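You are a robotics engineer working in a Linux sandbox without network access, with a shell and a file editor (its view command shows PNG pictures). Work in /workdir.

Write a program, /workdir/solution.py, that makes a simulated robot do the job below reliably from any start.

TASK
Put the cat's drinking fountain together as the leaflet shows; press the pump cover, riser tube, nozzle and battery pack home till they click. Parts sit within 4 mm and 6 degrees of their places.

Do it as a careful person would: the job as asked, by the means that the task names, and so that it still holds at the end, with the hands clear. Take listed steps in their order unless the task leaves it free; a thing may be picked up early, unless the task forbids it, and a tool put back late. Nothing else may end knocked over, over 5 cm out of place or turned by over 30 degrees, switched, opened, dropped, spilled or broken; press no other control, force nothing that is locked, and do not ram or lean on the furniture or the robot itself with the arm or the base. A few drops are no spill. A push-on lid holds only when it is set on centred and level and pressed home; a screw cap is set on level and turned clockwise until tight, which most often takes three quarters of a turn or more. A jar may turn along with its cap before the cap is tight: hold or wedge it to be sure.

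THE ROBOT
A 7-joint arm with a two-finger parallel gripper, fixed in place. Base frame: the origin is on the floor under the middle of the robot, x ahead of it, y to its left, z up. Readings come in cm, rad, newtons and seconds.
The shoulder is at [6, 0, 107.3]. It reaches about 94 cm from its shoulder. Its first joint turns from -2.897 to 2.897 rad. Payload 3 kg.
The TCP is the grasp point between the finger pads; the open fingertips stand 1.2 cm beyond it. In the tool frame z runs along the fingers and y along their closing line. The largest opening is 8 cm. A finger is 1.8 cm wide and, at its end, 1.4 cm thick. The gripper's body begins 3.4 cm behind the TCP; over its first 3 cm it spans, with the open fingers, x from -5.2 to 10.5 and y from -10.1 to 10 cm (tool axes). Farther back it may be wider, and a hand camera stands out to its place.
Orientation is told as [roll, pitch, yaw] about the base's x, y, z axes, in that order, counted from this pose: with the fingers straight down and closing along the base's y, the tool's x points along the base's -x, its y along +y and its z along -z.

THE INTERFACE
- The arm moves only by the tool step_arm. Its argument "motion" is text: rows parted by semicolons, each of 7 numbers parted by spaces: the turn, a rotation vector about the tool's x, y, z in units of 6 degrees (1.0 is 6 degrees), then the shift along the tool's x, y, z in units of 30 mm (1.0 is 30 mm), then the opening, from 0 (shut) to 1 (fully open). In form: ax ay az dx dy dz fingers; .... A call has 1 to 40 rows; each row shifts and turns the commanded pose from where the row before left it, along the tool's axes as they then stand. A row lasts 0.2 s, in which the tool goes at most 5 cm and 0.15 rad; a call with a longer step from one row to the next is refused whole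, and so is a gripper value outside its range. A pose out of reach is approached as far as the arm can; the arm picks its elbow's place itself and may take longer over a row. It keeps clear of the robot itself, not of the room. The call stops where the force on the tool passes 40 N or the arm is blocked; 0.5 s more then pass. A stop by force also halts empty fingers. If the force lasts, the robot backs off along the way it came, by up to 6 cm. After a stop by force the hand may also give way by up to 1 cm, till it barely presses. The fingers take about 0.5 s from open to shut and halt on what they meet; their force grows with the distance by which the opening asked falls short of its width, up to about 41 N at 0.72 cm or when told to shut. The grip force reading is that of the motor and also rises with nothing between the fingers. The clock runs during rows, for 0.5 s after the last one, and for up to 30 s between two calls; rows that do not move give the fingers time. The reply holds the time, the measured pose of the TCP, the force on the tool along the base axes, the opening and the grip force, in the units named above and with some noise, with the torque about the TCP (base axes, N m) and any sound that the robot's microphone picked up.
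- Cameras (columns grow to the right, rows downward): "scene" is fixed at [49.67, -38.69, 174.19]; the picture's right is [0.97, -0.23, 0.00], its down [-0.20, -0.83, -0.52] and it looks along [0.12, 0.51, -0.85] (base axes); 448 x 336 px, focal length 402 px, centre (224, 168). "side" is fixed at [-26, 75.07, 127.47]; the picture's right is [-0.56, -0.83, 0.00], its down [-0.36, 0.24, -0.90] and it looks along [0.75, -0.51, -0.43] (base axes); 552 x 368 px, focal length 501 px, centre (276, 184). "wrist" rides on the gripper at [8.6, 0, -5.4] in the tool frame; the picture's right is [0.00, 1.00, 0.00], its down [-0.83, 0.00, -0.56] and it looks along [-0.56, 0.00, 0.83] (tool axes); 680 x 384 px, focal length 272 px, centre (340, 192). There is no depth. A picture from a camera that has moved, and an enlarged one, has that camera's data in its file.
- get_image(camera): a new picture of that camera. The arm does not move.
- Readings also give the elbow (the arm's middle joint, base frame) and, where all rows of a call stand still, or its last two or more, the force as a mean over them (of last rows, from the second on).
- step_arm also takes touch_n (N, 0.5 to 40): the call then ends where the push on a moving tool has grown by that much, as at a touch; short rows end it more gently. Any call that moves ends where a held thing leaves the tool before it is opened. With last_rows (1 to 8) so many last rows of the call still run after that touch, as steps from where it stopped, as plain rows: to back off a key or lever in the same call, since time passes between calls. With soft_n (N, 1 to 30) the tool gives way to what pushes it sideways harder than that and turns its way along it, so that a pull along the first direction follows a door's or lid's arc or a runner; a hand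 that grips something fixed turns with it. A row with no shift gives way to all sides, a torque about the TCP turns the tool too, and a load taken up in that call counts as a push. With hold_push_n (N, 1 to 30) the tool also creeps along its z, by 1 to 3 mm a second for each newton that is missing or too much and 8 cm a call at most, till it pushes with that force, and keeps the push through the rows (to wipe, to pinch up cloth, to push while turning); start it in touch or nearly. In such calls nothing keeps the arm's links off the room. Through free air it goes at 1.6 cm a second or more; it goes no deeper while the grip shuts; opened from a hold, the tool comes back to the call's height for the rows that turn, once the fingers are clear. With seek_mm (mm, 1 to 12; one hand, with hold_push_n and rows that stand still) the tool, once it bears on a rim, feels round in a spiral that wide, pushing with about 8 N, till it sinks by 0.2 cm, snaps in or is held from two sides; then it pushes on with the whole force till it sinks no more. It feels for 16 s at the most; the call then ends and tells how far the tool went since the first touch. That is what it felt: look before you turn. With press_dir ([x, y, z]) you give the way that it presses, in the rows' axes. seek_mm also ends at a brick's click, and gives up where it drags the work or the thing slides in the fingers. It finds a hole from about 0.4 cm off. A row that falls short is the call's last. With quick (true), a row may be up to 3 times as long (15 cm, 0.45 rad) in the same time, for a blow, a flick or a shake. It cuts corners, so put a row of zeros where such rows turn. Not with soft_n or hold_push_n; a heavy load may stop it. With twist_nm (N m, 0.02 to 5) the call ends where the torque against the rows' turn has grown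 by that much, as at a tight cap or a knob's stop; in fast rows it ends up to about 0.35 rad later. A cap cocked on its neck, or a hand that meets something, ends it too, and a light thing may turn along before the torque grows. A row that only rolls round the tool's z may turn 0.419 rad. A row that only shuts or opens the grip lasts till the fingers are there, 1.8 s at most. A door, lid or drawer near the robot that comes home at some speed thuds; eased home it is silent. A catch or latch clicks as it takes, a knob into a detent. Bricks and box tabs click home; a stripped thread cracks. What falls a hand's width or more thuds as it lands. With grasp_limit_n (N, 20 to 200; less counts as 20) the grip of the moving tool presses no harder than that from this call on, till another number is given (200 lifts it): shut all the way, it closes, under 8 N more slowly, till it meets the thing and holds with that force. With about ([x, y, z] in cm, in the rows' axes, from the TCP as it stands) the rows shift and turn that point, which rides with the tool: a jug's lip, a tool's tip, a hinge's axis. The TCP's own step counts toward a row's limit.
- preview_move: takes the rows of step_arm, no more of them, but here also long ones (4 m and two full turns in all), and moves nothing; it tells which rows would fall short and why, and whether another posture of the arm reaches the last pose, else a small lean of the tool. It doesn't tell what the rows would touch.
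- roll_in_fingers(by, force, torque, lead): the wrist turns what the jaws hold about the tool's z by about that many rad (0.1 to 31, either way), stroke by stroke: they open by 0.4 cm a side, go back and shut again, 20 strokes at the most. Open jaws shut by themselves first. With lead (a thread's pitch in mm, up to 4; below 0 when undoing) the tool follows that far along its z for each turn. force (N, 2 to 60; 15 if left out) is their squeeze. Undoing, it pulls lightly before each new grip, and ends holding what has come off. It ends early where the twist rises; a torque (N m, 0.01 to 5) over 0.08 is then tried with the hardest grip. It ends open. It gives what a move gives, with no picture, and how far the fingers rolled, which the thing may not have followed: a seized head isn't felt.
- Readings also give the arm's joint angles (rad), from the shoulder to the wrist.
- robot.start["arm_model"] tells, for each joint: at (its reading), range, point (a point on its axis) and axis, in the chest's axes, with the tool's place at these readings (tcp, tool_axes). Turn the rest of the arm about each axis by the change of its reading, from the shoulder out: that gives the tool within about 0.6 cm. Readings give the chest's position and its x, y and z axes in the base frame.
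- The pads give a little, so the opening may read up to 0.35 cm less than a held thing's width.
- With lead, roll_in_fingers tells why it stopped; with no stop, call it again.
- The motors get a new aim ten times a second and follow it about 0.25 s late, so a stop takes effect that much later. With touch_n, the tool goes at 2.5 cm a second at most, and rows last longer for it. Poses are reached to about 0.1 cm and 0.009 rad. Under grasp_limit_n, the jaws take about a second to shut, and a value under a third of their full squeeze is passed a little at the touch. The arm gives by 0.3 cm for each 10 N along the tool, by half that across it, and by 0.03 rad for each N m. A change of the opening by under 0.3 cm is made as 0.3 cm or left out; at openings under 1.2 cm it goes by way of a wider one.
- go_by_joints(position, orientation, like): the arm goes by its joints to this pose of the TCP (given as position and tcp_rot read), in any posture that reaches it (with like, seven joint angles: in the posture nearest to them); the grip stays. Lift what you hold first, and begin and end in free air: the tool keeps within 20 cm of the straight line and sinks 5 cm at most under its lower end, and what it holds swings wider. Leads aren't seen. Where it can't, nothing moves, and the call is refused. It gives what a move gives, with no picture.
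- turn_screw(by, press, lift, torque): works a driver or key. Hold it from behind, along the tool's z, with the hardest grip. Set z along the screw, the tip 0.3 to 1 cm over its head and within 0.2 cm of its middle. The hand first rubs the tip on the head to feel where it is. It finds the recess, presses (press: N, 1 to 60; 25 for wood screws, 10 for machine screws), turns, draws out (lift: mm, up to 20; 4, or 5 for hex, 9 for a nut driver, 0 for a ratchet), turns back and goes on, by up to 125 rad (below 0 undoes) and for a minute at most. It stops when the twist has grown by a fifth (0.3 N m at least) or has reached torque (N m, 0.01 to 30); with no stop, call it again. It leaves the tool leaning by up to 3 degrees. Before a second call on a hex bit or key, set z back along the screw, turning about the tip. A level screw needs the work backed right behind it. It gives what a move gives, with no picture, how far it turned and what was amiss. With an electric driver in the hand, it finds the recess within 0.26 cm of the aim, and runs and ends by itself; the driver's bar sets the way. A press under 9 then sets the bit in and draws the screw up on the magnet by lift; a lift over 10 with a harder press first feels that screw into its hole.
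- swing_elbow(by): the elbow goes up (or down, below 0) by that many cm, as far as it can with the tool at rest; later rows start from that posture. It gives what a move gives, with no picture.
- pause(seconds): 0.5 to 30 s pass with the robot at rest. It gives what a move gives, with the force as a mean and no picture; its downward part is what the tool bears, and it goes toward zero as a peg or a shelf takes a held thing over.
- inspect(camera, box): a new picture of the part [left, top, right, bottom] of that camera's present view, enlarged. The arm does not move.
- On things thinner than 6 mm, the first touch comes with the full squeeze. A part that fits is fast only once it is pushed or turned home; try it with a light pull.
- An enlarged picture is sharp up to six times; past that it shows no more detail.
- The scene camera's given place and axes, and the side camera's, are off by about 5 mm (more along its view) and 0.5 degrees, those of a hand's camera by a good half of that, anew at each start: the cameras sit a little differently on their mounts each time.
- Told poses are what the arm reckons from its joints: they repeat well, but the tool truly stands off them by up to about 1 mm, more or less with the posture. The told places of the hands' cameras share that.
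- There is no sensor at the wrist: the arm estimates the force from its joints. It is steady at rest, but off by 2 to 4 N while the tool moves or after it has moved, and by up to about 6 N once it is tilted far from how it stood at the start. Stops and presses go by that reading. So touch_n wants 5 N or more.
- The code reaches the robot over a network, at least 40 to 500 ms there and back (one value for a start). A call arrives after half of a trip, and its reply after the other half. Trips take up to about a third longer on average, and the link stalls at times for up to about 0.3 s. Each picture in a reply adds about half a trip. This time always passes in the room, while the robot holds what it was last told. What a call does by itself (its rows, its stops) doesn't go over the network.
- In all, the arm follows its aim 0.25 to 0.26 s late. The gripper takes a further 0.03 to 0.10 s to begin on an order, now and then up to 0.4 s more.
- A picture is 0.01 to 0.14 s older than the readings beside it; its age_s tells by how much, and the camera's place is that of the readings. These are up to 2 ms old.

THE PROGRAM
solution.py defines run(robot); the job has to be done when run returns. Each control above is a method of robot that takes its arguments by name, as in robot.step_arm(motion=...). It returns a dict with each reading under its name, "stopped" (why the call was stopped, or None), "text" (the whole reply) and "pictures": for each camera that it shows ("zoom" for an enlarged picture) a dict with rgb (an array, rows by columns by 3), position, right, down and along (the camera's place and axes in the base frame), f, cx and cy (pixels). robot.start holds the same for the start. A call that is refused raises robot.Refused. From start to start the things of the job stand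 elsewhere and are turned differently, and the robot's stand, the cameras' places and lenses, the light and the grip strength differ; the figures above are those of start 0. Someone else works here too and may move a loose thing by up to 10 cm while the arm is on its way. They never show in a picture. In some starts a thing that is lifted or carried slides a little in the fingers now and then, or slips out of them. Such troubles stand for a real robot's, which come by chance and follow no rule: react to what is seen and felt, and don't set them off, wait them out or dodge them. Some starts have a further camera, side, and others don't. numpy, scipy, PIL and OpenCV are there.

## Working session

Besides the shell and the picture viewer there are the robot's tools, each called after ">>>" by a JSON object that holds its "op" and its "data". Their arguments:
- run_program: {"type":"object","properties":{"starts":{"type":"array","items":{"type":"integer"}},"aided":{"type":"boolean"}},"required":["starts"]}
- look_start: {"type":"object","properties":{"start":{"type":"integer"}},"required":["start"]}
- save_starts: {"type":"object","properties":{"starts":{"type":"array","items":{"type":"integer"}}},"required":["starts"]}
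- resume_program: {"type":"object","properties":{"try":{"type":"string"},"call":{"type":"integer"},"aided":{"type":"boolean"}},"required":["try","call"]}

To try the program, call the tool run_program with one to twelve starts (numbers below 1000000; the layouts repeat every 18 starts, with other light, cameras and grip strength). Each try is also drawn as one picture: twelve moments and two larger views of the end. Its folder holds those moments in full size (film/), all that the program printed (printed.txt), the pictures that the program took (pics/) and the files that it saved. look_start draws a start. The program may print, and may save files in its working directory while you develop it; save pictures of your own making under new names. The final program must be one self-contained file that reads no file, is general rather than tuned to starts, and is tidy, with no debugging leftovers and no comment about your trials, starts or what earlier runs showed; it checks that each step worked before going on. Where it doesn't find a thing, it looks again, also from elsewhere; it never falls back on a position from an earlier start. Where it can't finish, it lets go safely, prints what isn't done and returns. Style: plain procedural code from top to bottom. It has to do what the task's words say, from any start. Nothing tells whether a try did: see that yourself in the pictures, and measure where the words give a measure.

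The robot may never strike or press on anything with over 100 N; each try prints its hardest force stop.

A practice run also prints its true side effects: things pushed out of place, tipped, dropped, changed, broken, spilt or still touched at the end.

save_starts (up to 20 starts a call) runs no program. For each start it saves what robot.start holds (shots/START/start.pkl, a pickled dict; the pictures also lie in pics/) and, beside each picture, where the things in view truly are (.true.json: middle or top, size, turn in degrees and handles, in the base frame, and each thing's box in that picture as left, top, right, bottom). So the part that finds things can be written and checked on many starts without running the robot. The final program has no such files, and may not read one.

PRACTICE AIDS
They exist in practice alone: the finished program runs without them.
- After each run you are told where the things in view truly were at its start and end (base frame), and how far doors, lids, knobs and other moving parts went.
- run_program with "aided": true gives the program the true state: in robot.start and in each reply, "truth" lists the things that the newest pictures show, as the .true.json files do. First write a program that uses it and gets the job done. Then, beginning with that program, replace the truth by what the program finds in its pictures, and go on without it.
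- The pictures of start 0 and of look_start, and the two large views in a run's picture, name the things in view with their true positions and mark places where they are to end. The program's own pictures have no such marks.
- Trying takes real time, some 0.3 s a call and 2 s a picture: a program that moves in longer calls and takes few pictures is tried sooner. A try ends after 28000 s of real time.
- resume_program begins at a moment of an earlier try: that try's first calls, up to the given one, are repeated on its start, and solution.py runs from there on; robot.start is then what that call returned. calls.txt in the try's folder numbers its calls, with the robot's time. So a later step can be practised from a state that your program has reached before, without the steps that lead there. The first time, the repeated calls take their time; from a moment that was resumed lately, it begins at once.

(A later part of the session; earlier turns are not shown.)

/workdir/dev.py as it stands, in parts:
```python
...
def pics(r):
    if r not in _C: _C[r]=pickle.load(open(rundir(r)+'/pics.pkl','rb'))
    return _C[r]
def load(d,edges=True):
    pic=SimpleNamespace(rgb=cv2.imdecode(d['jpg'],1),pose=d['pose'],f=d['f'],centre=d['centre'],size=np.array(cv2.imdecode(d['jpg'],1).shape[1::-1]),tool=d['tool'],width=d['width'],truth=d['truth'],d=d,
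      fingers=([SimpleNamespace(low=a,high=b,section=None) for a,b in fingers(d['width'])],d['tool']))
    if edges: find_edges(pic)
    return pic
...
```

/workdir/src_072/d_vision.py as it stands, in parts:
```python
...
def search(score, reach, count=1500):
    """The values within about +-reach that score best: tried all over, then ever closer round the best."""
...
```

```bash
cd /workdir && cat src/a_head.py src/c_arm.py src/f_plan.py && cat dbg.py && cat x_gl.py | head -60
```

```text
"""Put the cat's drinking fountain together.

Lengths are in cm, angles in rad, and a pose is a 4x4 matrix in the base frame. Each part is found
with the wrist camera, picked up, measured in the fingers, set over its measured seat, lowered or
pressed home, and looked at again before the next one is fetched.
"""
from itertools import product
from types import SimpleNamespace

import cv2
import numpy as np
from numpy.linalg import inv, norm
from scipy.ndimage import map_coordinates
from scipy.spatial import cKDTree
from scipy.spatial.transform import Rotation

job = SimpleNamespace()     # what is known about the robot and the table in this run
UP = np.array([0.0, 0.0, 1.0])


# ---------------------------------------------------------------- geometry

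def pose(at=(0, 0, 0), turn=(0, 0, 0)):
    """The pose (or stack of poses) with this place and rotation vector."""
    at = np.asarray(at, float)
    T = np.tile(np.eye(4), at.shape[:-1] + (1, 1))
    T[..., :3, :3] = Rotation.from_rotvec(np.array(turn, float)).as_matrix()
    T[..., :3, 3] = at
    return T


def apply(T, points):
    return points @ np.swapaxes(T[..., :3, :3], -1, -2) + T[..., None, :3, 3]


def shifted(T, by):
    return pose(by, 0 * np.asarray(by)) @ T


def turn_of(T):
    return Rotation.from_matrix(T[:3, :3]).as_rotvec()


def heading(v):
    return np.arctan2(v[1], v[0])


def level(angle):
    return np.stack([np.cos(angle), np.sin(angle), 0 * np.asarray(angle)], -1)


def tilt_of(T):
    return np.arccos(np.clip(T[2, 2], -1, 1))


def lathe(*outline, at=(0, 0, 0)):
    """A round solid from its (radius, height) outline, which runs outward, up and back in."""
    outline = np.array(outline, float)
    sides = np.roll(outline, -1, 0) - outline
    lengths = norm(sides, axis=1)
    sides /= lengths[:, None]
    gap = 0.06 + 0.03 * outline[:, 0].max()
    points, tangents, walls = [], [], []
    for corner, before, side, length in zip(outline, np.roll(sides, 1, 0), sides, lengths):
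        if corner[0] > 0 and before[0] * side[1] - before[1] * side[0] > 0.6:
            angles = np.linspace(0, 2 * np.pi, int(2 * np.pi * corner[0] / gap), endpoint=False)
            points.append(corner[0] * level(angles) + corner[1] * UP + at)
            tangents.append(level(angles + np.pi / 2))
        if side[1] > 0.3:
            walls += [[*(corner + s * side), *side] for s in np.arange(gap / 2, length, gap)]
    section = np.zeros(np.int32(outline.max(0)[::-1] * 50) + 6, np.uint8)
    cv2.fillPoly(section, [np.int32(np.round(outline * 50)) + [0, 2]], 1)
    radius = outline[:, 0].max()
    return SimpleNamespace(points=np.vstack(points), tangents=np.vstack(tangents), at=np.array(at), outline=outline,
                           walls=np.array(walls), rounding=0, section=cv2.erode(section, np.ones((5, 5))),
                           low=np.add(at, [-radius, -radius, outline[:, 1].min()]),
                           high=np.add(at, [radius, radius, outline[:, 1].max()]))


def wires(*ends):
    """Straight edges, each given by its two ends."""
    points, tangents = [], []
    for a, b in np.array(ends, float):
        count = int(np.clip(norm(b - a) / 0.15, 6, 40))
        points.append(np.linspace(a, b, count + 2)[1:-1])
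        tangents.append(np.tile((b - a) / norm(b - a), (count, 1)))
    return SimpleNamespace(points=np.vstack(points), tangents=np.vstack(tangents), walls=(), rounding=0, low=None, outline=None)


def rectangle(x, y, z, gap=0.0):
    """The ends of a level rectangle's sides, drawn back from its corners by gap."""
    return [side for s in (-1, 1) for side in (((s * x, gap - y, z), (s * x, y - gap, z)),
                                               ((gap - x, s * y, z), (x - gap, s * y, z)))]


def block(x, y, z, rounding):
    """A box with rounded edges that stands on its origin, with these half widths and this height."""
    posts = [((i * x, j * y, rounding), (i * x, j * y, z - rounding)) for i in (-1, 1) for j in (-1, 1)]
    piece = wires(*rectangle(x, y, 0, rounding), *rectangle(x, y, z, rounding), *posts)
    piece.outward = np.sign(piece.points - z / 2 * UP) * (abs(piece.tangents) < 0.5)
    piece.low, piece.high = np.array([-x, -y, 0]) + 0.7 * rounding, np.array([x, y, z]) - 0.7 * rounding
    piece.rounding, piece.section = rounding, None
    return piece


# ---------------------------------------------------------------- moving the arm

DOWN = pose(turn=(0, np.pi, 0))


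def hand_at(at, yaw, lean=0.0):
    """The hand with its camera behind it as seen along yaw, and its fingers leaning forward by lean."""
    return pose(at, yaw * UP) @ pose(turn=(0, -lean, 0)) @ DOWN


def bearing(point):
    return heading(point - job.shoulder)


def on_table(radius, angle):
    return job.shoulder * (1, 1, 0) + radius * level(angle) + job.table * UP


def hand_values(T):
    """A hand pose as place, lean and roll of the wrist, with the roll counted within the last joint's range."""
    local = pose(turn=-bearing(T[:3, 3]) * UP) @ T @ DOWN
    axis = np.cross(UP, local[:3, 2])
    lean = axis * tilt_of(local) / max(norm(axis), 1e-9)
    roll = heading((pose(turn=-lean) @ local)[:3, 0])
    return np.r_[T[:3, 3], lean, (roll + 2.36) % (2 * np.pi) - 2.36]


def between(start, end, pace=4.0, turn=0.13):
    """Hand poses, one for each row, on the way from start to end: straight, but for a bend round the robot."""
    first, last = hand_values(start), hand_values(end)
    nearest = min(36, *(norm(v[:2] - job.shoulder[:2]) for v in (first, last)))

    def poses(shares):
        v = first + shares[:, None] * (last - first)
        out = v[:, :2] - job.shoulder[:2]
        v[:, :2] += out * np.maximum(nearest / norm(out, axis=1, keepdims=True) - 1, 0)
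        facing = pose(v[:, :3], heading(out.T)[:, None] * UP)
        return facing @ pose(0 * v[:, :3], v[:, 3:6]) @ pose(0 * v[:, :3], v[:, 6:] * UP) @ DOWN

    shares = np.linspace(0, 1, 61)
    steps = inv(poses(shares[:-1])) @ poses(shares[1:])
    turns = Rotation.from_matrix(steps[:, :3, :3]).magnitude()
    rows = np.r_[0, np.cumsum(np.maximum(norm(steps[:, :3, 3], axis=1) / pace, turns / turn) + 1e-6)]
    return list(poses(np.interp(np.linspace(0, rows[-1], int(rows[-1]) + 2)[1:], rows, shares)))


def motion(start, poses):
    rows = []
    for T in poses:
        step = job.offset @ inv(start) @ T @ inv(job.offset)
        rows.append(' '.join('%.4f' % v for v in (*turn_of(step) / np.radians(6), *step[:3, 3] / 3, job.opening / 8)))
        start = T
    return ';'.join(rows)


def note(reply):
    told = pose(reply['position'], Rotation.from_euler('xyz', reply['tcp_rot']).as_rotvec()) @ DOWN
    job.tool, job.force = told @ job.offset, reply['force']
    job.width, job.squeeze, job.joints = reply['width'], reply['finger_force'], reply['joint angles']
    job.clicked |= any(word in str(reply.get('heard')) for word in ('snap', 'click'))
    return reply


def send(poses, **options):
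    """Run the rows that lead through these poses. Returns why they were stopped, or None."""
    for first in range(0, len(poses), 40):
        stopped = note(job.robot.step_arm(motion=motion(job.aim, poses[first:first + 40]), **options))['stopped']
        job.aim = job.tool if stopped else poses[first:first + 40][-1]
        if stopped:
            return stopped
    return None


def gripping(width):
    """Whether the fingers bear on something of about this width. A low force is read again, since foam gives way."""
    for _ in range(3):
        if job.squeeze < 0.45:
            send([job.aim])
    return job.squeeze >= 0.45 and job.width > 0.5 * width


def check_hold():
    if job.held:
        job.held.last_seen = job.tool[:3, 3]
        if not gripping(job.held.width):
            job.held.pose, job.held = None, None
            raise RuntimeError('it slipped out of the fingers')


def move(goal, pace=4.0):
    """Take the hand straight to a pose through free air."""
    for _ in range(4):
        stopped = send(between(job.aim, goal, pace))
        check_hold()
        if stopped and 'left the tool' not in stopped:
            raise RuntimeError('the arm was stopped: ' + stopped)
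        miss = inv(job.aim) @ job.tool
        close = norm(miss[:3, 3]) < 0.16 and norm(turn_of(miss)) < 0.02
        job.aim = job.aim @ pose(0.25 * miss[:3, 3], 0.25 * turn_of(miss)) if close else job.tool
        if close and not stopped:
            return
    if norm(job.tool[:3, 3] - goal[:3, 3]) > 0.4:
        raise RuntimeError('the hand did not get there')


def rise(by, pace=4.0):
    move(shifted(job.aim, by * UP), pace)


def lower(goal, pace=0.3, touch=6):
    """Go toward a pose till something holds the hand up. Returns how far short of it the hand ended."""
    short = np.inf
    for _ in range(6):
        stopped = send(between(job.aim, goal, pace), touch_n=touch)
        check_hold()
        before, short = short, norm(job.tool[:3, 3] - goal[:3, 3])
        if not stopped or short < 0.15 or (before - short < 0.12 and 'left the tool' not in stopped):
            break
    return short


def set_fingers(opening, **options):
    job.opening = float(np.clip(opening, 0, 8))
    return send([job.aim], **options)


def grasp():
    """Shut the fingers gently, so that they do not jolt the part, and only then squeeze with their full force."""
    set_fingers(0, grasp_limit_n=20)
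    set_fingers(0, grasp_limit_n=200)


def push(force, **options):
    """Push straight down with a force, giving way to what pushes the hand sideways."""
    eased = shifted(job.aim, np.multiply(job.force, (0.012, 0.012, 0)))
    send([eased] * 10, hold_push_n=force, press_dir=[float(v) for v in -job.tool[2, :3]], **options)


def ease_off():
    """Take the push off the hand again."""
    for _ in range(5):
        if job.force[2] > 4:
            send([shifted(job.aim, 0.03 * (job.force[2] - 1) * UP)])
    job.aim = job.tool


# ---------------------------------------------------------------- keeping clear of things

CELL, SPAN = 0.25, 120.0
# Boxes round the gripper's body, the box behind it, the camera, its bracket and the wrist.
HAND_BOXES = (((-2, -10.2, -10), (2, 10.2, -3.4)), ((-5.2, -1.4, -8.4), (-2, 1.4, -4.45)),
              ((7.9, -1.4, -8.5), (10.9, 1.4, -6.4)), ((8.5, -1.4, -6.4), (9.9, 1.4, -5.3)),
              ((2, -0.5, -10), (8, 0.5, -7.5)), ((-4.5, -4.5, -16), (4.5, 4.5, -11)), ((-6, -6, -27), (6, 6, -17)))


def box_points(boxes, gap):
    points = []
    for low, high in boxes:
        grid = np.stack(np.meshgrid(*[np.linspace(a, b, int((b - a) / gap) + 2) for a, b in zip(low, high)]), -1)
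        points.append(grid[((grid == low) | (grid == high)).any(-1)])
    return np.vstack(points)


HAND = np.vstack([box_points(HAND_BOXES[:-2], 1.1), box_points(HAND_BOXES[-2:], 2.5)])


def cells(points):
    return (points[..., :2] - job.shoulder[:2] + SPAN) / CELL


def relief(*without):
    """Maps of the height of all that stands on the table, widened by a tight and by an ample margin."""
    top = np.zeros((int(2 * SPAN / CELL),) * 2, np.float32)

    def fill(points, height, hole=None):
        area = cv2.fillConvexPoly(np.zeros(top.shape, np.uint8), cv2.convexHull(np.int32(cells(points) + 0.5)), 1)
        if hole is not None:
            cv2.fillConvexPoly(area, np.int32(cells(hole) + 0.5), 0)
        np.maximum(top, height, out=top, where=area > 0)

    for thing in job.things:
        if thing.pose is None or any(thing is other for other in without):
            continue
        for piece in SHAPES[thing.kind]:
            if piece.outline is None or tilt_of(thing.pose) > 0.3:
                points = apply(thing.pose, piece.points)
                fill(points, points[:, 2].max())
                continue
            for (outer, z0), (inner, z1) in zip(piece.outline, np.roll(piece.outline, -1, 0)):
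                if inner < outer:
                    rims = [apply(thing.pose, ring(r, max(z0, z1), 48) + piece.at) for r in (outer, inner - 0.1)]
                    fill(rims[0], rims[0][:, 2].max(), rims[1] if inner > 2 else None)
    if job.leaflet is not None:
        for share_up in np.linspace(0, 1, 25)[:-1]:
            low, high = (-LEAFLET.half, share_up * LEAFLET.run, 0), (LEAFLET.half, LEAFLET.depth, 0)
            fill(apply(job.leaflet, corners(low, high)), job.table + (share_up + 0.04) * LEAFLET.height)
    return [cv2.dilate(top, cv2.getStructuringElement(cv2.MORPH_ELLIPSE, (size, size))) for size in (5, 13)]


def headroom(heights, poses, points):
    """How far each point, carried to each pose, stands above the height map."""
    placed = apply(poses, points)
    return placed[..., 2] - heights[lookup(heights, cells(placed))]


def strain(poses):
    """A cost for hand poses near the end of the arm's reach or the wrist's roll; infinite beyond them."""
    along = poses[:, :3, 2]
    out = poses[:, :3, 3] - 21.0 * along - job.shoulder
    across = out - (out * along).sum(1, keepdims=True) * along
    wrist = out - 8.8 * across / norm(across, axis=1, keepdims=True)
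    stretch, folded = norm(wrist, axis=1), norm(np.maximum(wrist, (-np.inf, -np.inf, 0)), axis=1)
    roll = np.array([hand_values(T)[6] for T in poses])
    cost = 0.3 * np.maximum(stretch - 67, 0) + 0.15 * np.maximum(28 - folded, 0) + 0.1 * abs(roll)
    cost += 3 * np.maximum(abs(roll - 0.785) - 2.6, 0)
    return np.where((stretch < 71.3) & (folded > 17.8) & (abs(roll - 0.785) < 2.95), cost, np.inf)


def risk(maps, poses, opening=None):
    """A cost for hand poses that come near something; infinite where they would touch it."""
    points = HAND if opening is None else np.vstack([HAND, box_points(fingers(opening), 0.6)])
    cost = strain(poses)
    live = np.flatnonzero(np.isfinite(cost))
    heights = apply(poses[live], HAND)[..., 2].min(1) - job.table
    touching = (headroom(maps[0], poses[live], points).min(1) < 0.1) | (heights < 0.5)
    touching |= apply(poses[live], points)[..., 2].min(1) < job.table - 0.1
    near = (headroom(maps[1], poses[live], points) < 0.8).sum(1)
    cost[live] += np.where(touching, np.inf, 0.25 * np.sqrt(near) + np.maximum(1.5 - heights, 0))
    return cost


def way_to(goal):
    """The corners of a way to a pose: up, across above everything, and down."""
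    load = apply(job.hold, SHAPES[job.held.kind][0].points[::4]) if job.held else np.zeros((0, 3))
    points = np.vstack([HAND, box_points(fingers(job.opening), 1.0), load])
    heights = np.maximum(relief(job.held)[1], job.table)
    across = np.array([job.aim, *between(job.aim, goal, 1.5, 0.1)])
    z = (across[:, 2, 3] - headroom(heights, across, points).min(1)).max() + 2.0
    z = max(z, min(job.aim[2, 3], goal[2, 3]))
    return [shifted(T, max(z - T[2, 3], 0) * UP) for T in (job.aim, goal)] + [goal]


def reachable(*poses):
    """Whether the arm can follow the way to the first of these poses, and on through the others."""
    way = [job.aim, *way_to(poses[0]), *poses[1:]]
    rows = [T for a, b in zip(way, way[1:]) for T in between(a, b, 15, 0.3)]
    return 'fall short' not in job.robot.preview_move(motion=motion(job.aim, rows))['text']


def travel(goal, feeling=False):
    """Take the hand to a pose, clear of everything. With feeling it comes down slowly, ready to stop at a touch."""
    for corner in way_to(goal)[:2 if feeling else 3]:
        if abs(corner - job.aim).max() > 0.05:
            move(corner)
    if feeling and lower(goal, 0.5, 8) > 0.6:
        raise RuntimeError('something is in the way')


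def unwind():
    """Bring the arm back into its usual posture: the elbow up, and the upper arm leaning a little toward the hand."""
    toward = float(np.clip(bearing(job.tool[:3, 3]), job.toward - 0.6, job.toward + 0.6))
    try:
        travel(hand_at(on_table(52, toward) + 36 * UP, toward))
    except RuntimeError as trouble:
        if 'did not get there' not in str(trouble) or job.tool[2, 3] < job.table + 10:
            raise
    for radius, height in ((60, 27), (52, 36), (60, 27)):
        place = on_table(radius, toward) + height * UP
        try:
            note(job.robot.go_by_joints(position=place.tolist(), orientation=[0, 0, toward], like=[toward, 0, 0, 2, 0, 1, 0]))
        except job.robot.Refused:
            continue
        job.aim = job.tool
        check_hold()
        if radius == 60:
            return


def cheapest(poses, costs, lift=0.0):
    """The index of the cheapest hand pose that the arm reaches from above, if need be after unwinding; or None."""
    wound = abs(job.joints[0] - bearing(job.tool[:3, 3])) > 1.3 or abs(job.joints[4]) > 1.6
    choices = [index for index in np.argsort(costs, kind='stable')[:12] if np.isfinite(costs[index])]
    for afresh in (True,) if wound else (False, True):
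        if afresh and choices:
            unwind()
        for index in choices:
            if reachable(shifted(poses[index], lift * UP), poses[index]):
                return index
    return None


# ---- development logging
import pickle as _pk, time as _tm, traceback as _tb
_N={'cat fountain bowl':'bowl','fountain pump':'pump','impeller':'impeller','pump cover':'cover','foam sleeve':'sleeve','riser tube':'riser','filter basket':'basket','carbon filter':'filter','steel drinking dish':'dish','flower spout':'flower','nozzle':'nozzle','battery pack':'battery','small drying block':'block','fountain leaflet':'leaflet'}
_L=[];_P=[];_S=dict(truth=None,calls=0,stack=[])
def _log(*a): _L.append('%4d %6.1f '%(_S['calls'],_S.get('t',0))+' '*len(_S['stack'])+' '.join(np.array2string(x,precision=2,suppress_small=True,max_line_width=200) if isinstance(x,np.ndarray) else str(x) for x in a))
class _Rob:
    def __init__(s,r): s.r=r;s.start=r.start;s.Refused=r.Refused
    def __getattr__(s,n):
        def f(**k):
            _S['calls']+=1
            try: r=getattr(s.r,n)(**k)
            except s.r.Refused as e: _log('REFUSED',n,str(e)[:200]);raise
            if r.get('truth') and n in('get_image','inspect'):
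                _S['truth']=r['truth']
            if n=='step_arm':
                _S['t']=r['time']
                _log('step',k['motion'].count(';')+1,{a:b for a,b in k.items() if a not in('motion','press_dir')} or '',r['position'],r['tcp_rot'],'F',r['force'],'w',r['width'],r['finger_force'],r.get('heard') or '',(r['stopped'] or '')[:150],r['text'].replace('\n','|')[:260] if 'seek_mm' in k else '','Q',' '.join('%.1f'%v for v in r['joint angles']))
            if n in('go_by_joints','swing_elbow'): _log(n,r['position'],r['tcp_rot'],r['stopped'],'Q',r['joint angles'])
            if n=='preview_move' and 'fall short' in r['text']: _log('preview',r['text'][:260])
            return r
        return f
def _wrap(name):
    g=globals()[name]
    def f(*a,**k):
        _log('>'+name,*[x.kind for x in a if hasattr(x,'kind')]);_S['stack'].append(name)
        try: r=g(*a,**k)
        except RuntimeError as e: _log('!',e);raise
        except Exception as e: _log('!BUG',_tb.format_exc()[-600:].replace('\n','|'));print('BUG',repr(e));raise
        finally: _S['stack'].pop()
        if name=='choose_grip': _log('grip',a[1],None if r is None else (hand_values(a[0].pose@r[0]).round(2).tolist(),r[1:]))
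        if name=='calibrate': _log('cal',job.table,job.mount_error[:3,3],turn_of(job.mount_error)*1000,'offset',job.offset[:3,3],'bowl',named('bowl').pose[:3,3],np.degrees(turn_of(named('bowl').pose)[2]).round(1))
        if name=='survey': _log('stock',[(t.kind,None if t.pose is None else middle_of(t).round(1).tolist()[:2]) for t in job.things])
        if name in('measure','examine','hunt','bring_home'): _log('=',r)
        if name=='leaflet_in': _log('leaflet',r[0][:3,3],np.degrees(heading(r[0][:3,1])).round(),r[1])
        if name=='colour_peaks': _log('peaks',np.array(r))
        return r
    globals()[name]=f
for _n in WRAP: _wrap(_n)
_picture=picture
def picture(*a):
    p=_picture(*a);p.id=len(_P);p.truth=_S['truth']
    _P.append(dict(jpg=cv2.imencode('.png',p.rgb)[1],pose=p.pose,f=p.f,centre=p.centre,tool=p.tool,width=p.width,truth=p.truth,where='/'.join(_S['stack']),fits=[],table=job.table,middle=getattr(job,'middle',None),leaflet=job.leaflet,
        things=[(t.kind,t.pose,t.fitted) for t in job.things],held=job.held and job.held.kind,hold=job.hold,call=_S['calls']));return p
_fit=fit
def fit(pic,shape,T,reach,others=(),frame=None,spread=None):
    R,q=_fit(pic,shape,T,reach,others,frame,spread)
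    if 'pose_in' in _S['stack']: return R,q
    return _report(pic[-1],shape,T,R,q,reach,others,frame,spread)
_pose_in=pose_in
def pose_in(pics,thing,point,reach):
    R,q=_pose_in(pics,thing,point,reach);_P[pics[0].id]['examine']=(thing.kind,[p.id for p in pics],point,reach)
    for p in pics: _report(p,SHAPES[thing.kind],pose(point-centre_of(thing.kind)),R,q,reach,(),None,None,p is not pics[-1])
    return R,q
def _report(pic,shape,T,R,q,reach,others,frame,spread,quiet=False):
    kind=([k for k,v in SHAPES.items() if v[0] is shape[0]]+['fingers'])[0]
    err=''
    if pic.truth and kind in _N.values():
        h={'bowl':8.4,'block':1.6,'battery':6.2}.get(kind) or shape[0].outline[:,1].max()
        c=apply(R,np.array([[0,0,h/2]]))[0];t=[x for x in pic.truth if _N.get(x['name'])==kind]
        if t:
            t=min(t,key=lambda x:norm(x['centre']-c));tc=np.array(t['centre'])-(1.8*level(np.radians(t['yaw'])) if kind=='bowl' else 0)
            err='ERR %s tilt %.1f/%s'%(np.round(c-tc,2).tolist(),np.degrees(tilt_of(R)),t['tilt'])
    F=pic.tool if 'measure_hold' in _S['stack'] or kind=='fingers' else np.eye(4)
    if not quiet: _log('fit#%d'%pic.id,kind,'q%.2f'%q,'d',F[:3,:3].T@(R-T)[:3,3],np.degrees(F[:3,:3].T@turn_of(R@inv(T))).round(1),err)
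    _P[pic.id]['fits'].append(dict(kind=kind,n=len(shape),T0=T,T=R,q=q,reach=reach,frame=frame,spread=spread,others=[(([k for k,v in SHAPES.items() if v is s]+[None])[0],t) for s,t in others]))
    return R,q
_run=run
def run(robot):
    t=_tm.process_time()
    try: _run(_Rob(robot))
    except Exception: print(_tb.format_exc()[-1500:]);_log(_tb.format_exc())
    print('calls',_S['calls'],'pics',len(_P),'cpu %.0f'%(_tm.process_time()-t),'t',_S.get('t'))
    open('log.txt','w').write('\n'.join(_L)+'\n');_pk.dump(_P,open('pics.pkl','wb'))
def run(robot):
    job.robot, job.offset, job.mount_error, job.clicked = robot, np.eye(4), np.eye(4), False
    note(robot.start);job.aim, job.opening, job.held,job.hold,job.leaflet,job.things,job.table = job.tool, 0, None,None,None,[],74
    job.shoulder=np.array([6,0,107.3])
    def T():
        t=robot.get_image(camera='wrist')['truth'];x=[x for x in t if x['name']=='riser tube']
        if not x: return None
        x=x[0];return np.round(apply(inv(job.tool),np.array([x['centre']]))[0],2).tolist(),round((np.degrees(heading(job.tool[:3,1]))-x['yaw'])%30),x['tilt']
    first=job.aim;rnd=np.random.default_rng(1)
    S=dict(a=0,c=np.zeros(3))
    def at(a,dz=0): return pose(S['c']+dz*UP)@first@pose(turn=np.radians(a)*UP)
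    def go(a,dz=0): send(between(job.aim,at(a,dz)))
    def close(lim,op=0):
        job.opening=op;z=job.tool[2,3];st=send([job.aim],grasp_limit_n=lim);return '%.2f%s%s'%(job.width,'!' if st else '','(%.2f>%.2f)'%(z,job.tool[2,3]) if abs(z-job.tool[2,3])>.09 else '')
    def recentre(dz):
        set_fingers(2.0);go(0,dz)
        t=T();d=job.tool[:3,:3]@np.array(t[0]);S['c']=S['c']+d*(1,1,0)
        return t
    for mode in 'aaaaabbbbbccccc':
        dz=-1.2
        out=[]
        t=recentre(dz);a=(t[1]-15)
        for k in range(20):
            set_fingers(2.0);go(a+rnd.uniform(-3,3)+(15 if mode=='c' else 0),dz+rnd.uniform(-.2,.2))
            out.append(close(200 if mode=='c' else 20))
            if mode=='b': out[-1]+='>'+close(200)
        print(mode,t,' '.join(out).replace('1.3','').replace('1.41','C'))
```

```bash
cd /workdir && cat src/b_parts.py && grep -l seek_mm -r tries/07[0-5]*/log.txt 2>/dev/null | head -0; ls; ls -d */ | head; cat lq.sh
```

```text
# ---------------------------------------------------------------- the parts, each standing on its origin

POCKETS = 4.5 * level(np.pi / 2 + np.arange(3) * 2 * np.pi / 3)
SHAPES = {
    'bowl': [lathe((0, 0), (8.5, 0), (8.5, 8.4), (8.15, 8.4), (8.0, 8.25), (8.0, 5.4), (7.2, 5.4), (7.2, 1), (0, 1)),
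             lathe((1.8, 1), (2.1, 1), (2.1, 1.55), (1.95, 1.55), (1.8, 1.4))],
    'holder': [block(1.7, 2.8, 3.6, 0.4), wires(*rectangle(1.17, 2.17, 3.6), *rectangle(1.05, 2.05, 3.48))],
    'pump': [lathe((0, 0), (1.7, 0), (1.7, 2.6), (0.68, 2.6), (0.56, 2.45), (0.56, 0.8), (0, 0.8))],
    'impeller': [lathe((0, 0), (0.48, 0), (0.48, 1.7), (0.9, 1.7), (0.9, 1.8), (0.22, 1.8), (0.22, 2.6), (0, 2.6)),
                 wires(*[apply(pose(turn=k * np.pi / 3 * UP), np.array([(0.22, y, 2.6), (0.9, y, 2.6)]))
                         for k in range(6) for y in (-0.055, 0.055)])],
    'cover': [lathe((0, 0), (2.0, 0), (2.0, 2.1), (0.48, 2.1), (0.48, 3.0), (0.36, 3.3), (0, 3.3))],
    'sleeve': [lathe((2.13, 0), (2.8, 0), (2.8, 3.4), (2.13, 3.4))],
    'riser': [lathe((0.5, 0), (1.2, 0), (1.2, 0.3), (0.71, 0.3), (0.71, 7.2), (0.62, 7.5), (0.5, 7.5))],
    'basket': [lathe((0.85, 0), (7.87, 0), (7.87, 1.5), (7.6, 1.5), (7.6, 0.3), (1.12, 0.3), (1.12, 3.4), (0.85, 3.4))]
    + [lathe((2.29, 0.3), (2.58, 0.3), (2.58, 0.9), (2.44, 0.9), (2.29, 0.77), at=pocket) for pocket in POCKETS],
    'filter': [lathe((0, 0), (2.08, 0), (2.2, 0.13), (2.2, 1.45), (2.06, 1.6), (0, 1.6))],
    'dish': [lathe((1.17, 0), (7.8, 0), (7.8, 0.7), (8.7, 0.7), (8.7, 0.9), (7.63, 0.9), (7.45, 0.2), (1.5, 0.2),
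                   (1.5, 2.2), (1.17, 2.2))],
    'flower': [lathe((0.76, 0), (1.3, 0), (1.3, 1.0), (2.75, 1.0), (2.75, 1.5), (0.76, 1.5))],
    'nozzle': [lathe((0.18, 0), (1.1, 0), (1.1, 1.2), (0.95, 1.48), (0.6, 1.7), (0.18, 1.72))],
    'battery': [block(1, 2, 6.18, 0.3), wires(*rectangle(0.6, 1.4, 6.2))],
    'block': [block(2.2, 2.2, 1.6, 0.1)],
}
FINGER_EDGES = [wires(*[((x0, side * y0, z0), (x1, side * y1, z1)) for side in (-1, 1) for x0, y0, z0, x1, y1, z1 in (
    (0.88, 4.2, 0.955, 0.88, 4.9, 0.955), (0.88, 4.96, 0.85, 0.88, 4.96, -0.45),
    (0.7, 4.87, -0.55, -0.8, 4.87, -0.55), (-0.895, 4.2, -0.55, -0.895, 4.8, -0.55))])]

# How far a part that is not round may stand turned from how it is thought to.
TURNING = {'impeller': 0.55, 'basket': 0.1, 'battery': 0.15, 'holder': 0.05}

FALLEN = 0.75       # a part that tilts by more than this has to be stood up first

# How the two long parts lie on the table, with their tops toward +x.
LYING = {'riser': pose((-3.75, 0, 1.2), (0, 1.64, 0)), 'battery': pose((-3.1, 0, 1.0), (0, np.pi / 2, 0))}

# Colours against the table's, as ranges of log red/green, log blue/green, log brightness and contrast.
COLOURS = {
    'grey': ((-0.05, 0.05), (-0.05, 0.05), (-0.7, 0.15), (0, 0.05)),
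    'table': ((-0.055, 0.055), (-0.055, 0.055), (-0.5, 0.3), (0, 0.035)),
    'steel': ((-0.07, 0.09), (-0.08, 0.07), (-0.35, 0.13), (0, 9)),
    'pale': ((-0.06, 0.07), (-0.07, 0.06), (-0.12, 2), (0, 9)),
    'white': ((-0.06, 0.07), (-0.07, 0.06), (0.1, 2), (0, 9)),
    'spoked': ((-0.07, 0.08), (-0.08, 0.07), (-0.3, 2), (0.035, 9)),
    'black': ((-0.06, 0.06), (-0.03, 0.1), (-3, -0.3), (0, 9)),
    'speckled': ((0, 0.3), (-0.45, -0.02), (-3, -0.25), (0, 9)),
    'pale blue': ((-0.28, -0.08), (0.03, 0.2), (-0.8, 0.5), (0, 9)),
    'blue': ((-0.6, -0.2), (0.3, 0.8), (-1.5, 0.3), (0, 9)),
    'orange': ((0.38, 0.9), (-1.1, -0.3), (-1, 0.3), (0, 9)),
    'pink': ((0.22, 0.55), (0.03, 0.25), (-0.5, 0.6), (0, 9)),
    'yellow': ((0.06, 0.3), (-1.5, -0.5), (-0.8, 0.4), (0, 9)),
    'green': ((-1, -0.35), (-0.3, 0), (-1.5, 0.2), (0, 9)),
    'wood': ((0.12, 0.33), (-0.55, -0.2), (-0.5, 0.4), (0, 9)),
}


def ring(radius, z, count=10):
    return radius * level(np.arange(count) * 2 * np.pi / count) + z * UP


def patch(x, y, z):
    return np.array([(i * x, j * y, z) for i in (0, -1, -0.5, 0.5, 1) for j in (-1, 1)])


# Each loose thing on the table: its colour, points of its top that show it, and the radius that it covers.
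LOOKS = {
    'dish': ('steel', ring(4.5, 0.2), 8.7),
    'basket': ('pale', ring(6.2, 0.4), 7.85),
    'sleeve': ('blue', ring(2.46, 3.4), 2.8),
    'flower': ('pink', ring(1.8, 1.5), 2.75),
    'battery': ('green', patch(2.5, 1.4, 2.0), 3.7),
    'cover': ('orange', ring(1.3, 2.1), 2.0),
    'nozzle': ('yellow', ring(0.6, 1.6), 1.1),
    'filter': ('speckled', ring(1.3, 1.6), 2.2),
    'pump': ('black', ring(1.2, 2.6), 1.7),
    'block': ('wood', ring(1.5, 1.6), 3.1),
    'riser': ('white', patch(3.0, 0.25, 1.2), 3.9),
    'impeller': ('spoked', ring(0.55, 2.3), 0.9),
}

# The leaflet leans back from the middle of its lower edge: half its width, its run, height and depth.
LEAFLET = SimpleNamespace(half=21.0, run=13.5, height=26.5, depth=19.3)

# How a standing part is held: the height of the fingertips above its foot, and its width there.
# The second grip, lower down, serves to move a part that is hard to get at.
GRIPS = {
    'pump': ((2.12, 3.4), (0.9, 3.4)), 'impeller': ((2.05, 1.8), (1.3, 1.8)), 'cover': ((2.2, 0.96), (0.7, 4.0)),
    'sleeve': ((2.4, 5.6), (1.5, 5.6)), 'riser': ((4.1, 1.4),) * 2, 'basket': ((1.6, 2.2),) * 2,
    'filter': ((0.85, 4.4), (0.5, 4.4)), 'dish': ((0.8, 3.0),) * 2, 'flower': ((0.6, 5.5),) * 2,
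    'nozzle': ((0.3, 2.2),) * 2, 'battery': ((4.6, 4.0),) * 2,
}
FOAM_OPENING = 5.25     # the sleeve is held lightly, so that it stays nearly round

# How a part that has fallen over is held: how far from its foot, and its width there.
WAISTS = {'pump': (1.7, 3.4), 'impeller': (2.05, 1.8), 'cover': (1.3, 4.0), 'sleeve': (2.3, 5.6), 'riser': (5.95, 1.4),
          'filter': (0.9, 4.4), 'flower': (1.25, 5.5), 'nozzle': (0.8, 2.2), 'battery': (5.3, 4.0)}

# The leaflet's steps in their order: what a part goes onto, its seat's height above the table,
# and how far above the seat the two first meet.
STEPS = {
    'pump': ('bowl', 1.0, 0.55), 'impeller': ('pump', 1.8, 1.8), 'cover': ('pump', 2.8, 1.6),
    'sleeve': ('cover', 1.0, 3.9), 'riser': ('cover', 4.93, 1.2), 'basket': ('riser', 5.4, 7.0),
    'filter': ('basket', 5.7, 0.6), 'dish': ('basket', 7.72, 4.7), 'flower': ('riser', 9.93, 2.5),
    'nozzle': ('riser', 11.6, 0.85), 'battery': ('holder', 1.0, 2.6),
}
# The parts that click home, and from how far above their seats they have to be pressed.
CLICKS = {'cover': 0.6, 'riser': 0.6, 'nozzle': 0.9, 'battery': 1.4}
WIDE = ('basket', 'dish')
END_FOR_END = pose((0, 0, 6.2), (np.pi, 0, 0))      # the battery the other way round
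HOLDER = pose((10.4, 0, 0))
build.py
bw.py
bw2.py
cal1.py
dbg.py
dev.py
e1.py
e2.py
e3.py
e9.py
ed.py
exp1.py
exp2.py
exp3.py
exp4.py
exp5.py
gl.py
hand.py
heat.py
heat2.py
hough.py
ins.py
lg.py
lib0.py
lib1.py
lint.py
lq.sh
meas.py
mont.py
pics
pk.py
pv.py
rep.py
runs
shapeopt.py
shots
solution.py
src
src_019
src_046
src_057
src_072
st_q.py
start0
t1.py
t2.py
t3.py
t4.py
t5.py
t6.py
t7.py
t8.py
t9.py
t_b.py
t_c.py
t_dn.py
t_h.py
t_pd.py
t_sq.py
tmp
truth.py
v.png
x_bat.py
x_bp.py
x_fl.py
x_gl.py
x_grid.py
x_holder.py
x_j.py
x_sl.py
x_upto.py
yw.py
yw2.py
pics/
runs/
shots/
src/
src_019/
src_046/
src_057/
src_072/
start0/
tmp/
#!/bin/bash
# compact log
python3 /workdir/lg.py $1 $2 $3 | grep -vE "preview|>pose_in|>overview" | sed -e 's/ Q .*//' | awk '!/step [0-9]+ \[.* w (7\.9|8\.0)/' | cut -c1-${4:-150}
```

```bash
cd /workdir && ls runs | tail -40; grep -h "seek_mm" runs/0[5-7]*/log.txt | wc -l; for f in runs/0[5-7]*/log.txt; do grep -H -B3 -A2 "seek_mm" $f | sed -e 's/ Q .*//' | cut -c1-260 | head -0; done; python3 - <<'E'
import glob,re
for f in sorted(glob.glob('/workdir/runs/0[5-7]*/log.txt')):
    L=open(f).read().split('\n');kind=None
    for i,l in enumerate(L):
        m=re.search(r'>bring_home (\w+)',l)
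        if m: kind=m.group(1)
        if 'seek_mm' in l:
            z=lambda s:re.search(r'\[[-\d.]+, [-\d.]+, ([-\d.]+)\]',s).group(1)
            prev=[x for x in L[:i] if ' step ' in x][-1]
            res=[x for x in L[i:] if re.search(r' = (True|False)',x)][:1]
            print(f.split('/')[-2],kind,z(prev),'->',z(l),res[0].split()[-1] if res else '', l.split('|')[-3:][0][:100] if '|' in l else '')
E
```

```text
065_start16
066_start16
067_start16
068_start10
069_start10
070_start10
070_start15
070_start16
070_start8
071_start16
072_start1
072_start13
072_start16
072_start17
072_start21
072_start27
072_start29
072_start8
073_start18
073_start19
073_start20
073_start21
073_start22
073_start23
073_start24
073_start25
074_start26
074_start28
074_start30
074_start31
074_start32
074_start33
074_start34
074_start35
075_start32
075_start33
075_start36
075_start37
075_start38
075_start39
82
057_start0 dish 84.97 -> 83.9 True finger_force: 41.2
057_start11 battery 82.76 -> 81.87 True width: 3.95
057_start3 dish 85.0 -> 83.87 True finger_force: 35.9
057_start3 battery 82.57 -> 81.62 True width: 3.96
057_start4 battery 83.17 -> 81.69 True finger_force: 28.2
057_start5 battery 83.15 -> 81.69 True finger_force: 23.7
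063_start10 filter 82.17 -> 81.79 True finger_force: 31.3
063_start10 dish 84.93 -> 83.83 True finger_force: 32.3
063_start12 dish 84.94 -> 83.84 True finger_force: 32.2
063_start12 battery 82.47 -> 81.68 True finger_force: 32.0
063_start16 riser 86.97 -> 85.39 True finger_force: 26.1
063_start17 battery 82.5 -> 81.6 True width: 3.95
070_start10 filter 82.12 -> 81.7 True finger_force: 29.8
070_start10 battery 82.5 -> 81.65 True finger_force: 31.3
070_start16 battery 83.11 -> 81.65 True finger_force: 26.6
072_start1 dish 84.95 -> 83.81 True finger_force: 30.9
072_start16 battery 83.04 -> 81.63 True width: 3.97
072_start17 dish 84.92 -> 83.8 True finger_force: 27.9
072_start17 battery 82.54 -> 81.63 True finger_force: 27.8
072_start21 dish 85.03 -> 83.93 True width: 2.88
072_start21 battery 83.46 -> 83.47 False finger_force: 38.4
072_start21 battery 83.45 -> 83.37 False width: 3.95
072_start21 battery 83.46 -> 83.38 False width: 3.95
072_start21 battery 83.38 -> 83.36 False width: 3.95
072_start21 battery 83.41 -> 83.34 False width: 3.95
072_start21 battery 83.32 -> 83.33 False finger_force: 37.8
072_start21 battery 83.31 -> 83.32 False finger_force: 38.1
072_start21 battery 83.33 -> 83.35 False finger_force: 38.6
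072_start21 battery 83.44 -> 83.4 False finger_force: 37.7
072_start21 battery 83.39 -> 83.4 False width: 3.95
072_start21 battery 83.43 -> 83.38 False width: 3.95
072_start21 battery 83.38 -> 83.35 False width: 3.95
072_start21 battery 83.35 -> 83.34 False width: 3.95
072_start21 battery 83.35 -> 83.33 False finger_force: 38.3
072_start21 battery 83.32 -> 83.3 False finger_force: 38.7
072_start21 battery 83.33 -> 83.32 False width: 3.96
072_start21 battery 83.29 -> 83.3 False finger_force: 38.4
072_start21 battery 83.29 -> 83.3 False finger_force: 37.7
072_start21 battery 83.31 -> 83.33 False finger_force: 38.2
072_start21 battery 83.53 -> 83.52 False width: 3.95
072_start21 battery 83.46 -> 83.49 False width: 3.95
072_start21 battery 83.41 -> 83.39 False width: 3.95
072_start21 battery 83.43 -> 83.42 False finger_force: 38.3
072_start21 battery 83.39 -> 83.37 False width: 3.95
072_start21 battery 83.37 -> 83.39 False finger_force: 38.0
072_start21 battery 83.37 -> 83.35 False finger_force: 37.8
072_start21 battery 83.34 -> 83.38 False finger_force: 38.6
072_start21 battery 83.49 -> 83.49 False width: 3.95
072_start21 battery 83.5 -> 83.44 False finger_force: 38.2
072_start21 battery 83.5 -> 83.45 False finger_force: 38.6
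072_start21 battery 83.42 -> 83.4 False width: 3.95
072_start21 battery 83.41 -> 83.37 False width: 3.95
072_start21 battery 83.4 -> 83.35 False width: 3.95
072_start21 battery 83.38 -> 83.35 False width: 3.95
072_start21 battery 83.35 -> 83.33 False width: 3.95
072_start21 battery 83.63 -> 81.89 True width: 3.95
072_start27 battery 82.57 -> 81.69 True finger_force: 31.0
073_start18 dish 84.86 -> 83.77 True finger_force: 31.9
073_start18 battery 82.39 -> 81.58 True finger_force: 32.7
073_start20 battery 83.47 -> 81.96 True finger_force: 33.5
073_start21 dish 85.04 -> 83.94 True width: 2.88
073_start22 riser 85.45 -> 84.44 True finger_force: 43.9
073_start22 filter 82.05 -> 81.71 True finger_force: 41.6
073_start22 dish 85.1 -> 84.0 True finger_force: 41.8
073_start22 battery 82.52 -> 81.7 True finger_force: 43.0
073_start24 battery 82.57 -> 81.76 True finger_force: 31.9
073_start25 battery 82.5 -> 81.68 True finger_force: 29.9
074_start28 battery 82.63 -> 81.74 True width: 3.95
074_start30 battery 82.76 -> 81.86 True width: 3.95
074_start31 battery 83.08 -> 81.6 True finger_force: 33.7
074_start35 dish 84.93 -> 83.8 True finger_force: 28.0
074_start35 battery 82.62 -> 81.72 True width: 3.95
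075_start32 dish 84.76 -> 83.59 True finger_force: 25.6
075_start32 battery 83.28 -> 81.78 True finger_force: 25.4
075_start33 dish 84.9 -> 83.79 True width: 2.9
075_start33 battery 83.12 -> 81.68 True width: 3.97
075_start36 battery 82.59 -> 81.81 True finger_force: 32.0
075_start37 dish 84.87 -> 83.77 True finger_force: 30.5
075_start38 dish 83.94 -> 83.42 True width: 2.89
075_start38 battery 82.67 -> 81.74 True finger_force: 42.8
075_start39 dish 84.93 -> 83.81 True finger_force: 23.1
075_start39 battery 83.07 -> 81.63 True finger_force: 25.7
```

```bash
cd /workdir && cat bw.py; cat bw2.py; cat yw2.py | head -30; python3 bw.py 75.38
```

```text
exec(open('/workdir/dev.py').read())
for r in sys.argv[1:]:
    P=pickle.load(open(rundir(r)+'/pics.pkl','rb'));last=[None,None]
    for i,d in enumerate(P):
        t={x['name']:x for x in d.get('truth') or []}
        s=list(last)
        if 'cat fountain bowl' in t: s[0]=(tuple(t['cat fountain bowl']['centre'][:2]),t['cat fountain bowl']['yaw'])
        if 'filter basket' in t: s[1]=t['filter basket']['yaw']
        if s!=last: print(r,i,d['call'],d['where'],d['held'],s);last=s
exec(open('/workdir/dev.py').read())
import pickle,glob
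def one(r):
    P=pickle.load(open(rundir(r)+'/pics.pkl','rb'));last=None
    for i,p in enumerate(P):
        t=[x for x in p['truth'] or [] if x['name']=='cat fountain bowl']
        if t:
            t=t[0];v=(round(t['centre'][0],1),round(t['centre'][1],1),t['yaw'])
            if v!=last: print(r,i,p['call'],p['where'][-40:],p['held'],v)
            last=v
for r in sys.argv[1:]:
    for k in ([r] if '.' in r else sorted(['%s.%s'%(r,d.split('start')[-1]) for d in glob.glob('/workdir/runs/%03d_*'%int(r))],key=lambda x:int(x.split('.')[1]))): one(k)
exec(open('/workdir/dev.py').read())
import os
for D in sorted(glob.glob('/workdir/runs/*/pics.pkl')):
    r=os.path.basename(os.path.dirname(D));n=int(r[:3]);s=r.split('start')[1]
    if n<int(sys.argv[1]): continue
    try: P=pickle.load(open(D,'rb'))
    except Exception: continue
    out=[];seen=set()
    for i,d in enumerate(P):
        t={x['name']:x for x in d.get('truth') or []}
        if d.get('held')=='riser' and 'riser tube' in t and t['riser tube']['tilt']<10:
            hy=np.degrees(np.arctan2(d['tool'][1,1],d['tool'][0,1]));vert=d['tool'][2,2]<-0.9
            F=d['tool']@d['hold'];fy=np.degrees(np.arctan2(F[1,0],F[0,0]))
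            if vert in seen: continue
            seen.add(vert)
            out.append('%s hand-true %4.1f frame-true %4.1f w %.2f'%('V' if vert else 'H',(hy-t['riser tube']['yaw'])%30,(fy-t['riser tube']['yaw'])%30,d['width']))
    if out: print(r,' | '.join(out))
75.38 0 3 find_bowl/overview None [((49.9, -24.4), -90.0), 90.0]
75.38 60 313 advance/insert/line_up/measure_hold basket [((49.9, -24.4), -90.0), 30.0]
75.38 85 435 advance/check_seated None [((49.7, -24.2), -93.0), 33.0]
75.38 94 472 advance/check_seated None [((49.8, -24.5), -92.0), 35.0]
```

```bash
cd /workdir && grep -n "bring_home dish" runs/075_start38/log.txt; awk '/>bring_home dish/{p=1} p{print; n++} n>28{exit}' runs/075_start38/log.txt | sed -e 's/ Q .*//' | cut -c1-330; ls runs/075_start38
```

```text
607: 428  520.2   >bring_home dish
652: 466  583.9  >bring_home dish
 428  520.2   >bring_home dish
 429  526.5    step 28 {'touch_n': 6} [49.97, -22.76, 83.94] [0.0, 0.0, -0.531] F [2.3, -1.1, 2.9] w 2.89 43.7   
 430  533.1    step 10 {'hold_push_n': 10, 'seek_mm': 3} [50.08, -22.41, 83.42] [-0.005, -0.007, -0.522] F [1.2, -2.3, -1.0] w 2.89 44.2  stopped in row 10: it sank and bears again, or is held from two sides; the commanded pose is now the measured one time: 533.1|position: [50.08, -22.41, 83.42]|tcp_rot: [-0.005, -0.007, -0.522]
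 430  533.1   = True
 430  533.1   >let_go
 431  534.1    step 1  [50.09, -22.41, 83.41] [-0.005, -0.007, -0.522] F [0.2, -1.5, -0.8] w 4.22 0.0   
 432  535.3    step 3  [50.03, -22.4, 85.86] [-0.005, -0.007, -0.522] F [0.4, -4.0, -2.1] w 4.22 0.0   
 433  536.3    step 2  [50.06, -22.44, 89.88] [-0.005, -0.007, -0.52] F [1.4, -2.9, -0.7] w 4.22 0.1   
 433  536.3  >check_seated dish
 434  537.3   step 1  [50.08, -22.45, 89.88] [-0.005, -0.007, -0.522] F [1.9, -2.8, -1.0] w 7.99 0.0   
 435  537.3   fit#85 dish q0.82 d [ 0.07  0.36 -0.01] [ 0.2 -0.3  0. ] ERR [0.02, -0.09, 0.04] tilt 0.3/0
 435  537.3   ! it does not seem to sit home
 435  537.3  ! it does not seem to sit home
 435  537.3 >get_clear
 436  538.4  step 1  [50.08, -22.45, 89.88] [-0.005, -0.007, -0.522] F [1.9, -2.8, -1.0] w 7.99 0.0   
 437  539.8  step 4  [50.09, -22.4, 94.92] [-0.005, -0.009, -0.52] F [1.2, -3.1, -1.5] w 7.99 0.0   
 437  539.8 >check_bowl
 437  539.8  >overview
 439  541.5   step 4  [49.95, -22.61, 107.13] [-0.004, 0.445, -0.478] F [-0.8, -2.4, -0.1] w 7.99 0.0   
 440  541.5  fit#86 bowl q0.96 d [-0.18  0.14  0.  ] [-0. -0. -0.] ERR [0.01, -0.16, 0.03] tilt 0.0/0
 442  545.5  step 13  [51.63, -18.19, 93.44] [0.0, -0.003, -1.981] F [1.9, -3.5, -2.6] w 7.99 0.0   
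 445  549.0  step 12  [45.55, -20.44, 93.38] [-0.002, 0.004, -0.471] F [1.7, -0.7, -2.6] w 7.99 0.1   
 448  553.0  step 14  [48.19, -27.03, 93.42] [0.005, -0.002, 1.227] F [1.9, -1.5, -2.2] w 7.99 0.0   
 449  553.0  fit#89 bowl q0.21 d [-0.42 -0.1  -0.  ] [0. 0. 0.] ERR [-0.41, -0.26, 0.03] tilt 0.0/0
 449  553.0 >locate dish
 449  553.0  >examine dish
 451  559.5   step 25  [53.04, -15.16, 101.66] [0.002, -0.004, -1.972] F [0.5, -2.5, -0.6] w 7.99 0.1   
 454  563.1   step 12  [43.07, -18.87, 101.61] [0.005, 0.003, -0.466] F [3.0, -2.2, 0.0] w 7.99 0.0   
 457  567.0   step 14  [47.48, -29.75, 101.65] [0.0, 0.004, 1.228] F [0.3, -2.4, -0.5] w 7.99 0.1   
calls.txt
film
film.png
log.txt
pics
pics.pkl
printed.txt
solution.py
```

```bash
cd /workdir && cat > bw3.py <<'E'
exec(open('/workdir/dev.py').read())
import glob,os
for D in sorted(glob.glob('/workdir/runs/*/pics.pkl')):
    r=os.path.basename(os.path.dirname(D))
    if int(r[:3])<int(sys.argv[1]): continue
    P=pickle.load(open(D,'rb'));out=[];last=None
    for d in P:
        t={x['name']:x for x in d.get('truth') or []}
        if 'cat fountain bowl' in t and 'filter basket' in t and abs(t['filter basket']['centre'][2]-81.1)<.4:
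            e=(t['filter basket']['yaw']-t['cat fountain bowl']['yaw']+60)%120-60
            if e!=last: out.append('%d(%s)'%(e,d['held'] or d['where'].split('/')[-1]));last=e
    print(r,' '.join(out))
E
python3 bw3.py 70
```

```text
070_start10 -1(check_seated) 2(check_seated) 3(check_seated)
070_start15 0(check_seated)
070_start16 0(check_seated)
070_start8 
071_start16 
072_start1 0(check_seated) -1(check_seated) 0(check_seated)
072_start13 0(check_seated) 1(check_seated)
072_start16 0(check_seated)
072_start17 0(check_seated) -1(check_seated) 0(check_seated) -1(check_seated) 0(check_seated) 1(check_seated)
072_start21 0(check_seated) -1(check_seated) 0(overview)
072_start27 0(check_seated)
072_start29 0(check_seated) 1(check_seated)
072_start8 0(check_seated) 2(check_seated)
073_start18 0(check_seated) 1(check_seated) 0(check_seated)
073_start19 -1(check_seated)
073_start20 0(check_seated) -1(check_seated) 0(check_seated)
073_start21 0(check_seated)
073_start22 0(check_seated) 3(check_seated)
073_start23 0(check_seated)
073_start24 0(check_seated) 1(check_seated) 0(check_seated)
073_start25 -1(check_seated)
074_start26 0(check_seated)
074_start28 -1(check_seated)
074_start30 -1(check_seated)
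074_start31 0(check_seated)
074_start32 -1(check_seated) 0(check_seated) -1(check_seated)
074_start33 
074_start34 0(check_seated)
074_start35 0(check_seated) -1(check_seated) 0(check_seated)
075_start32 -1(check_seated) 0(check_seated)
075_start33 0(check_seated)
075_start36 0(check_seated)
075_start37 -1(check_seated)
075_start38 0(check_seated) 6(check_seated) 7(check_seated)
075_start39 -1(check_seated)
```

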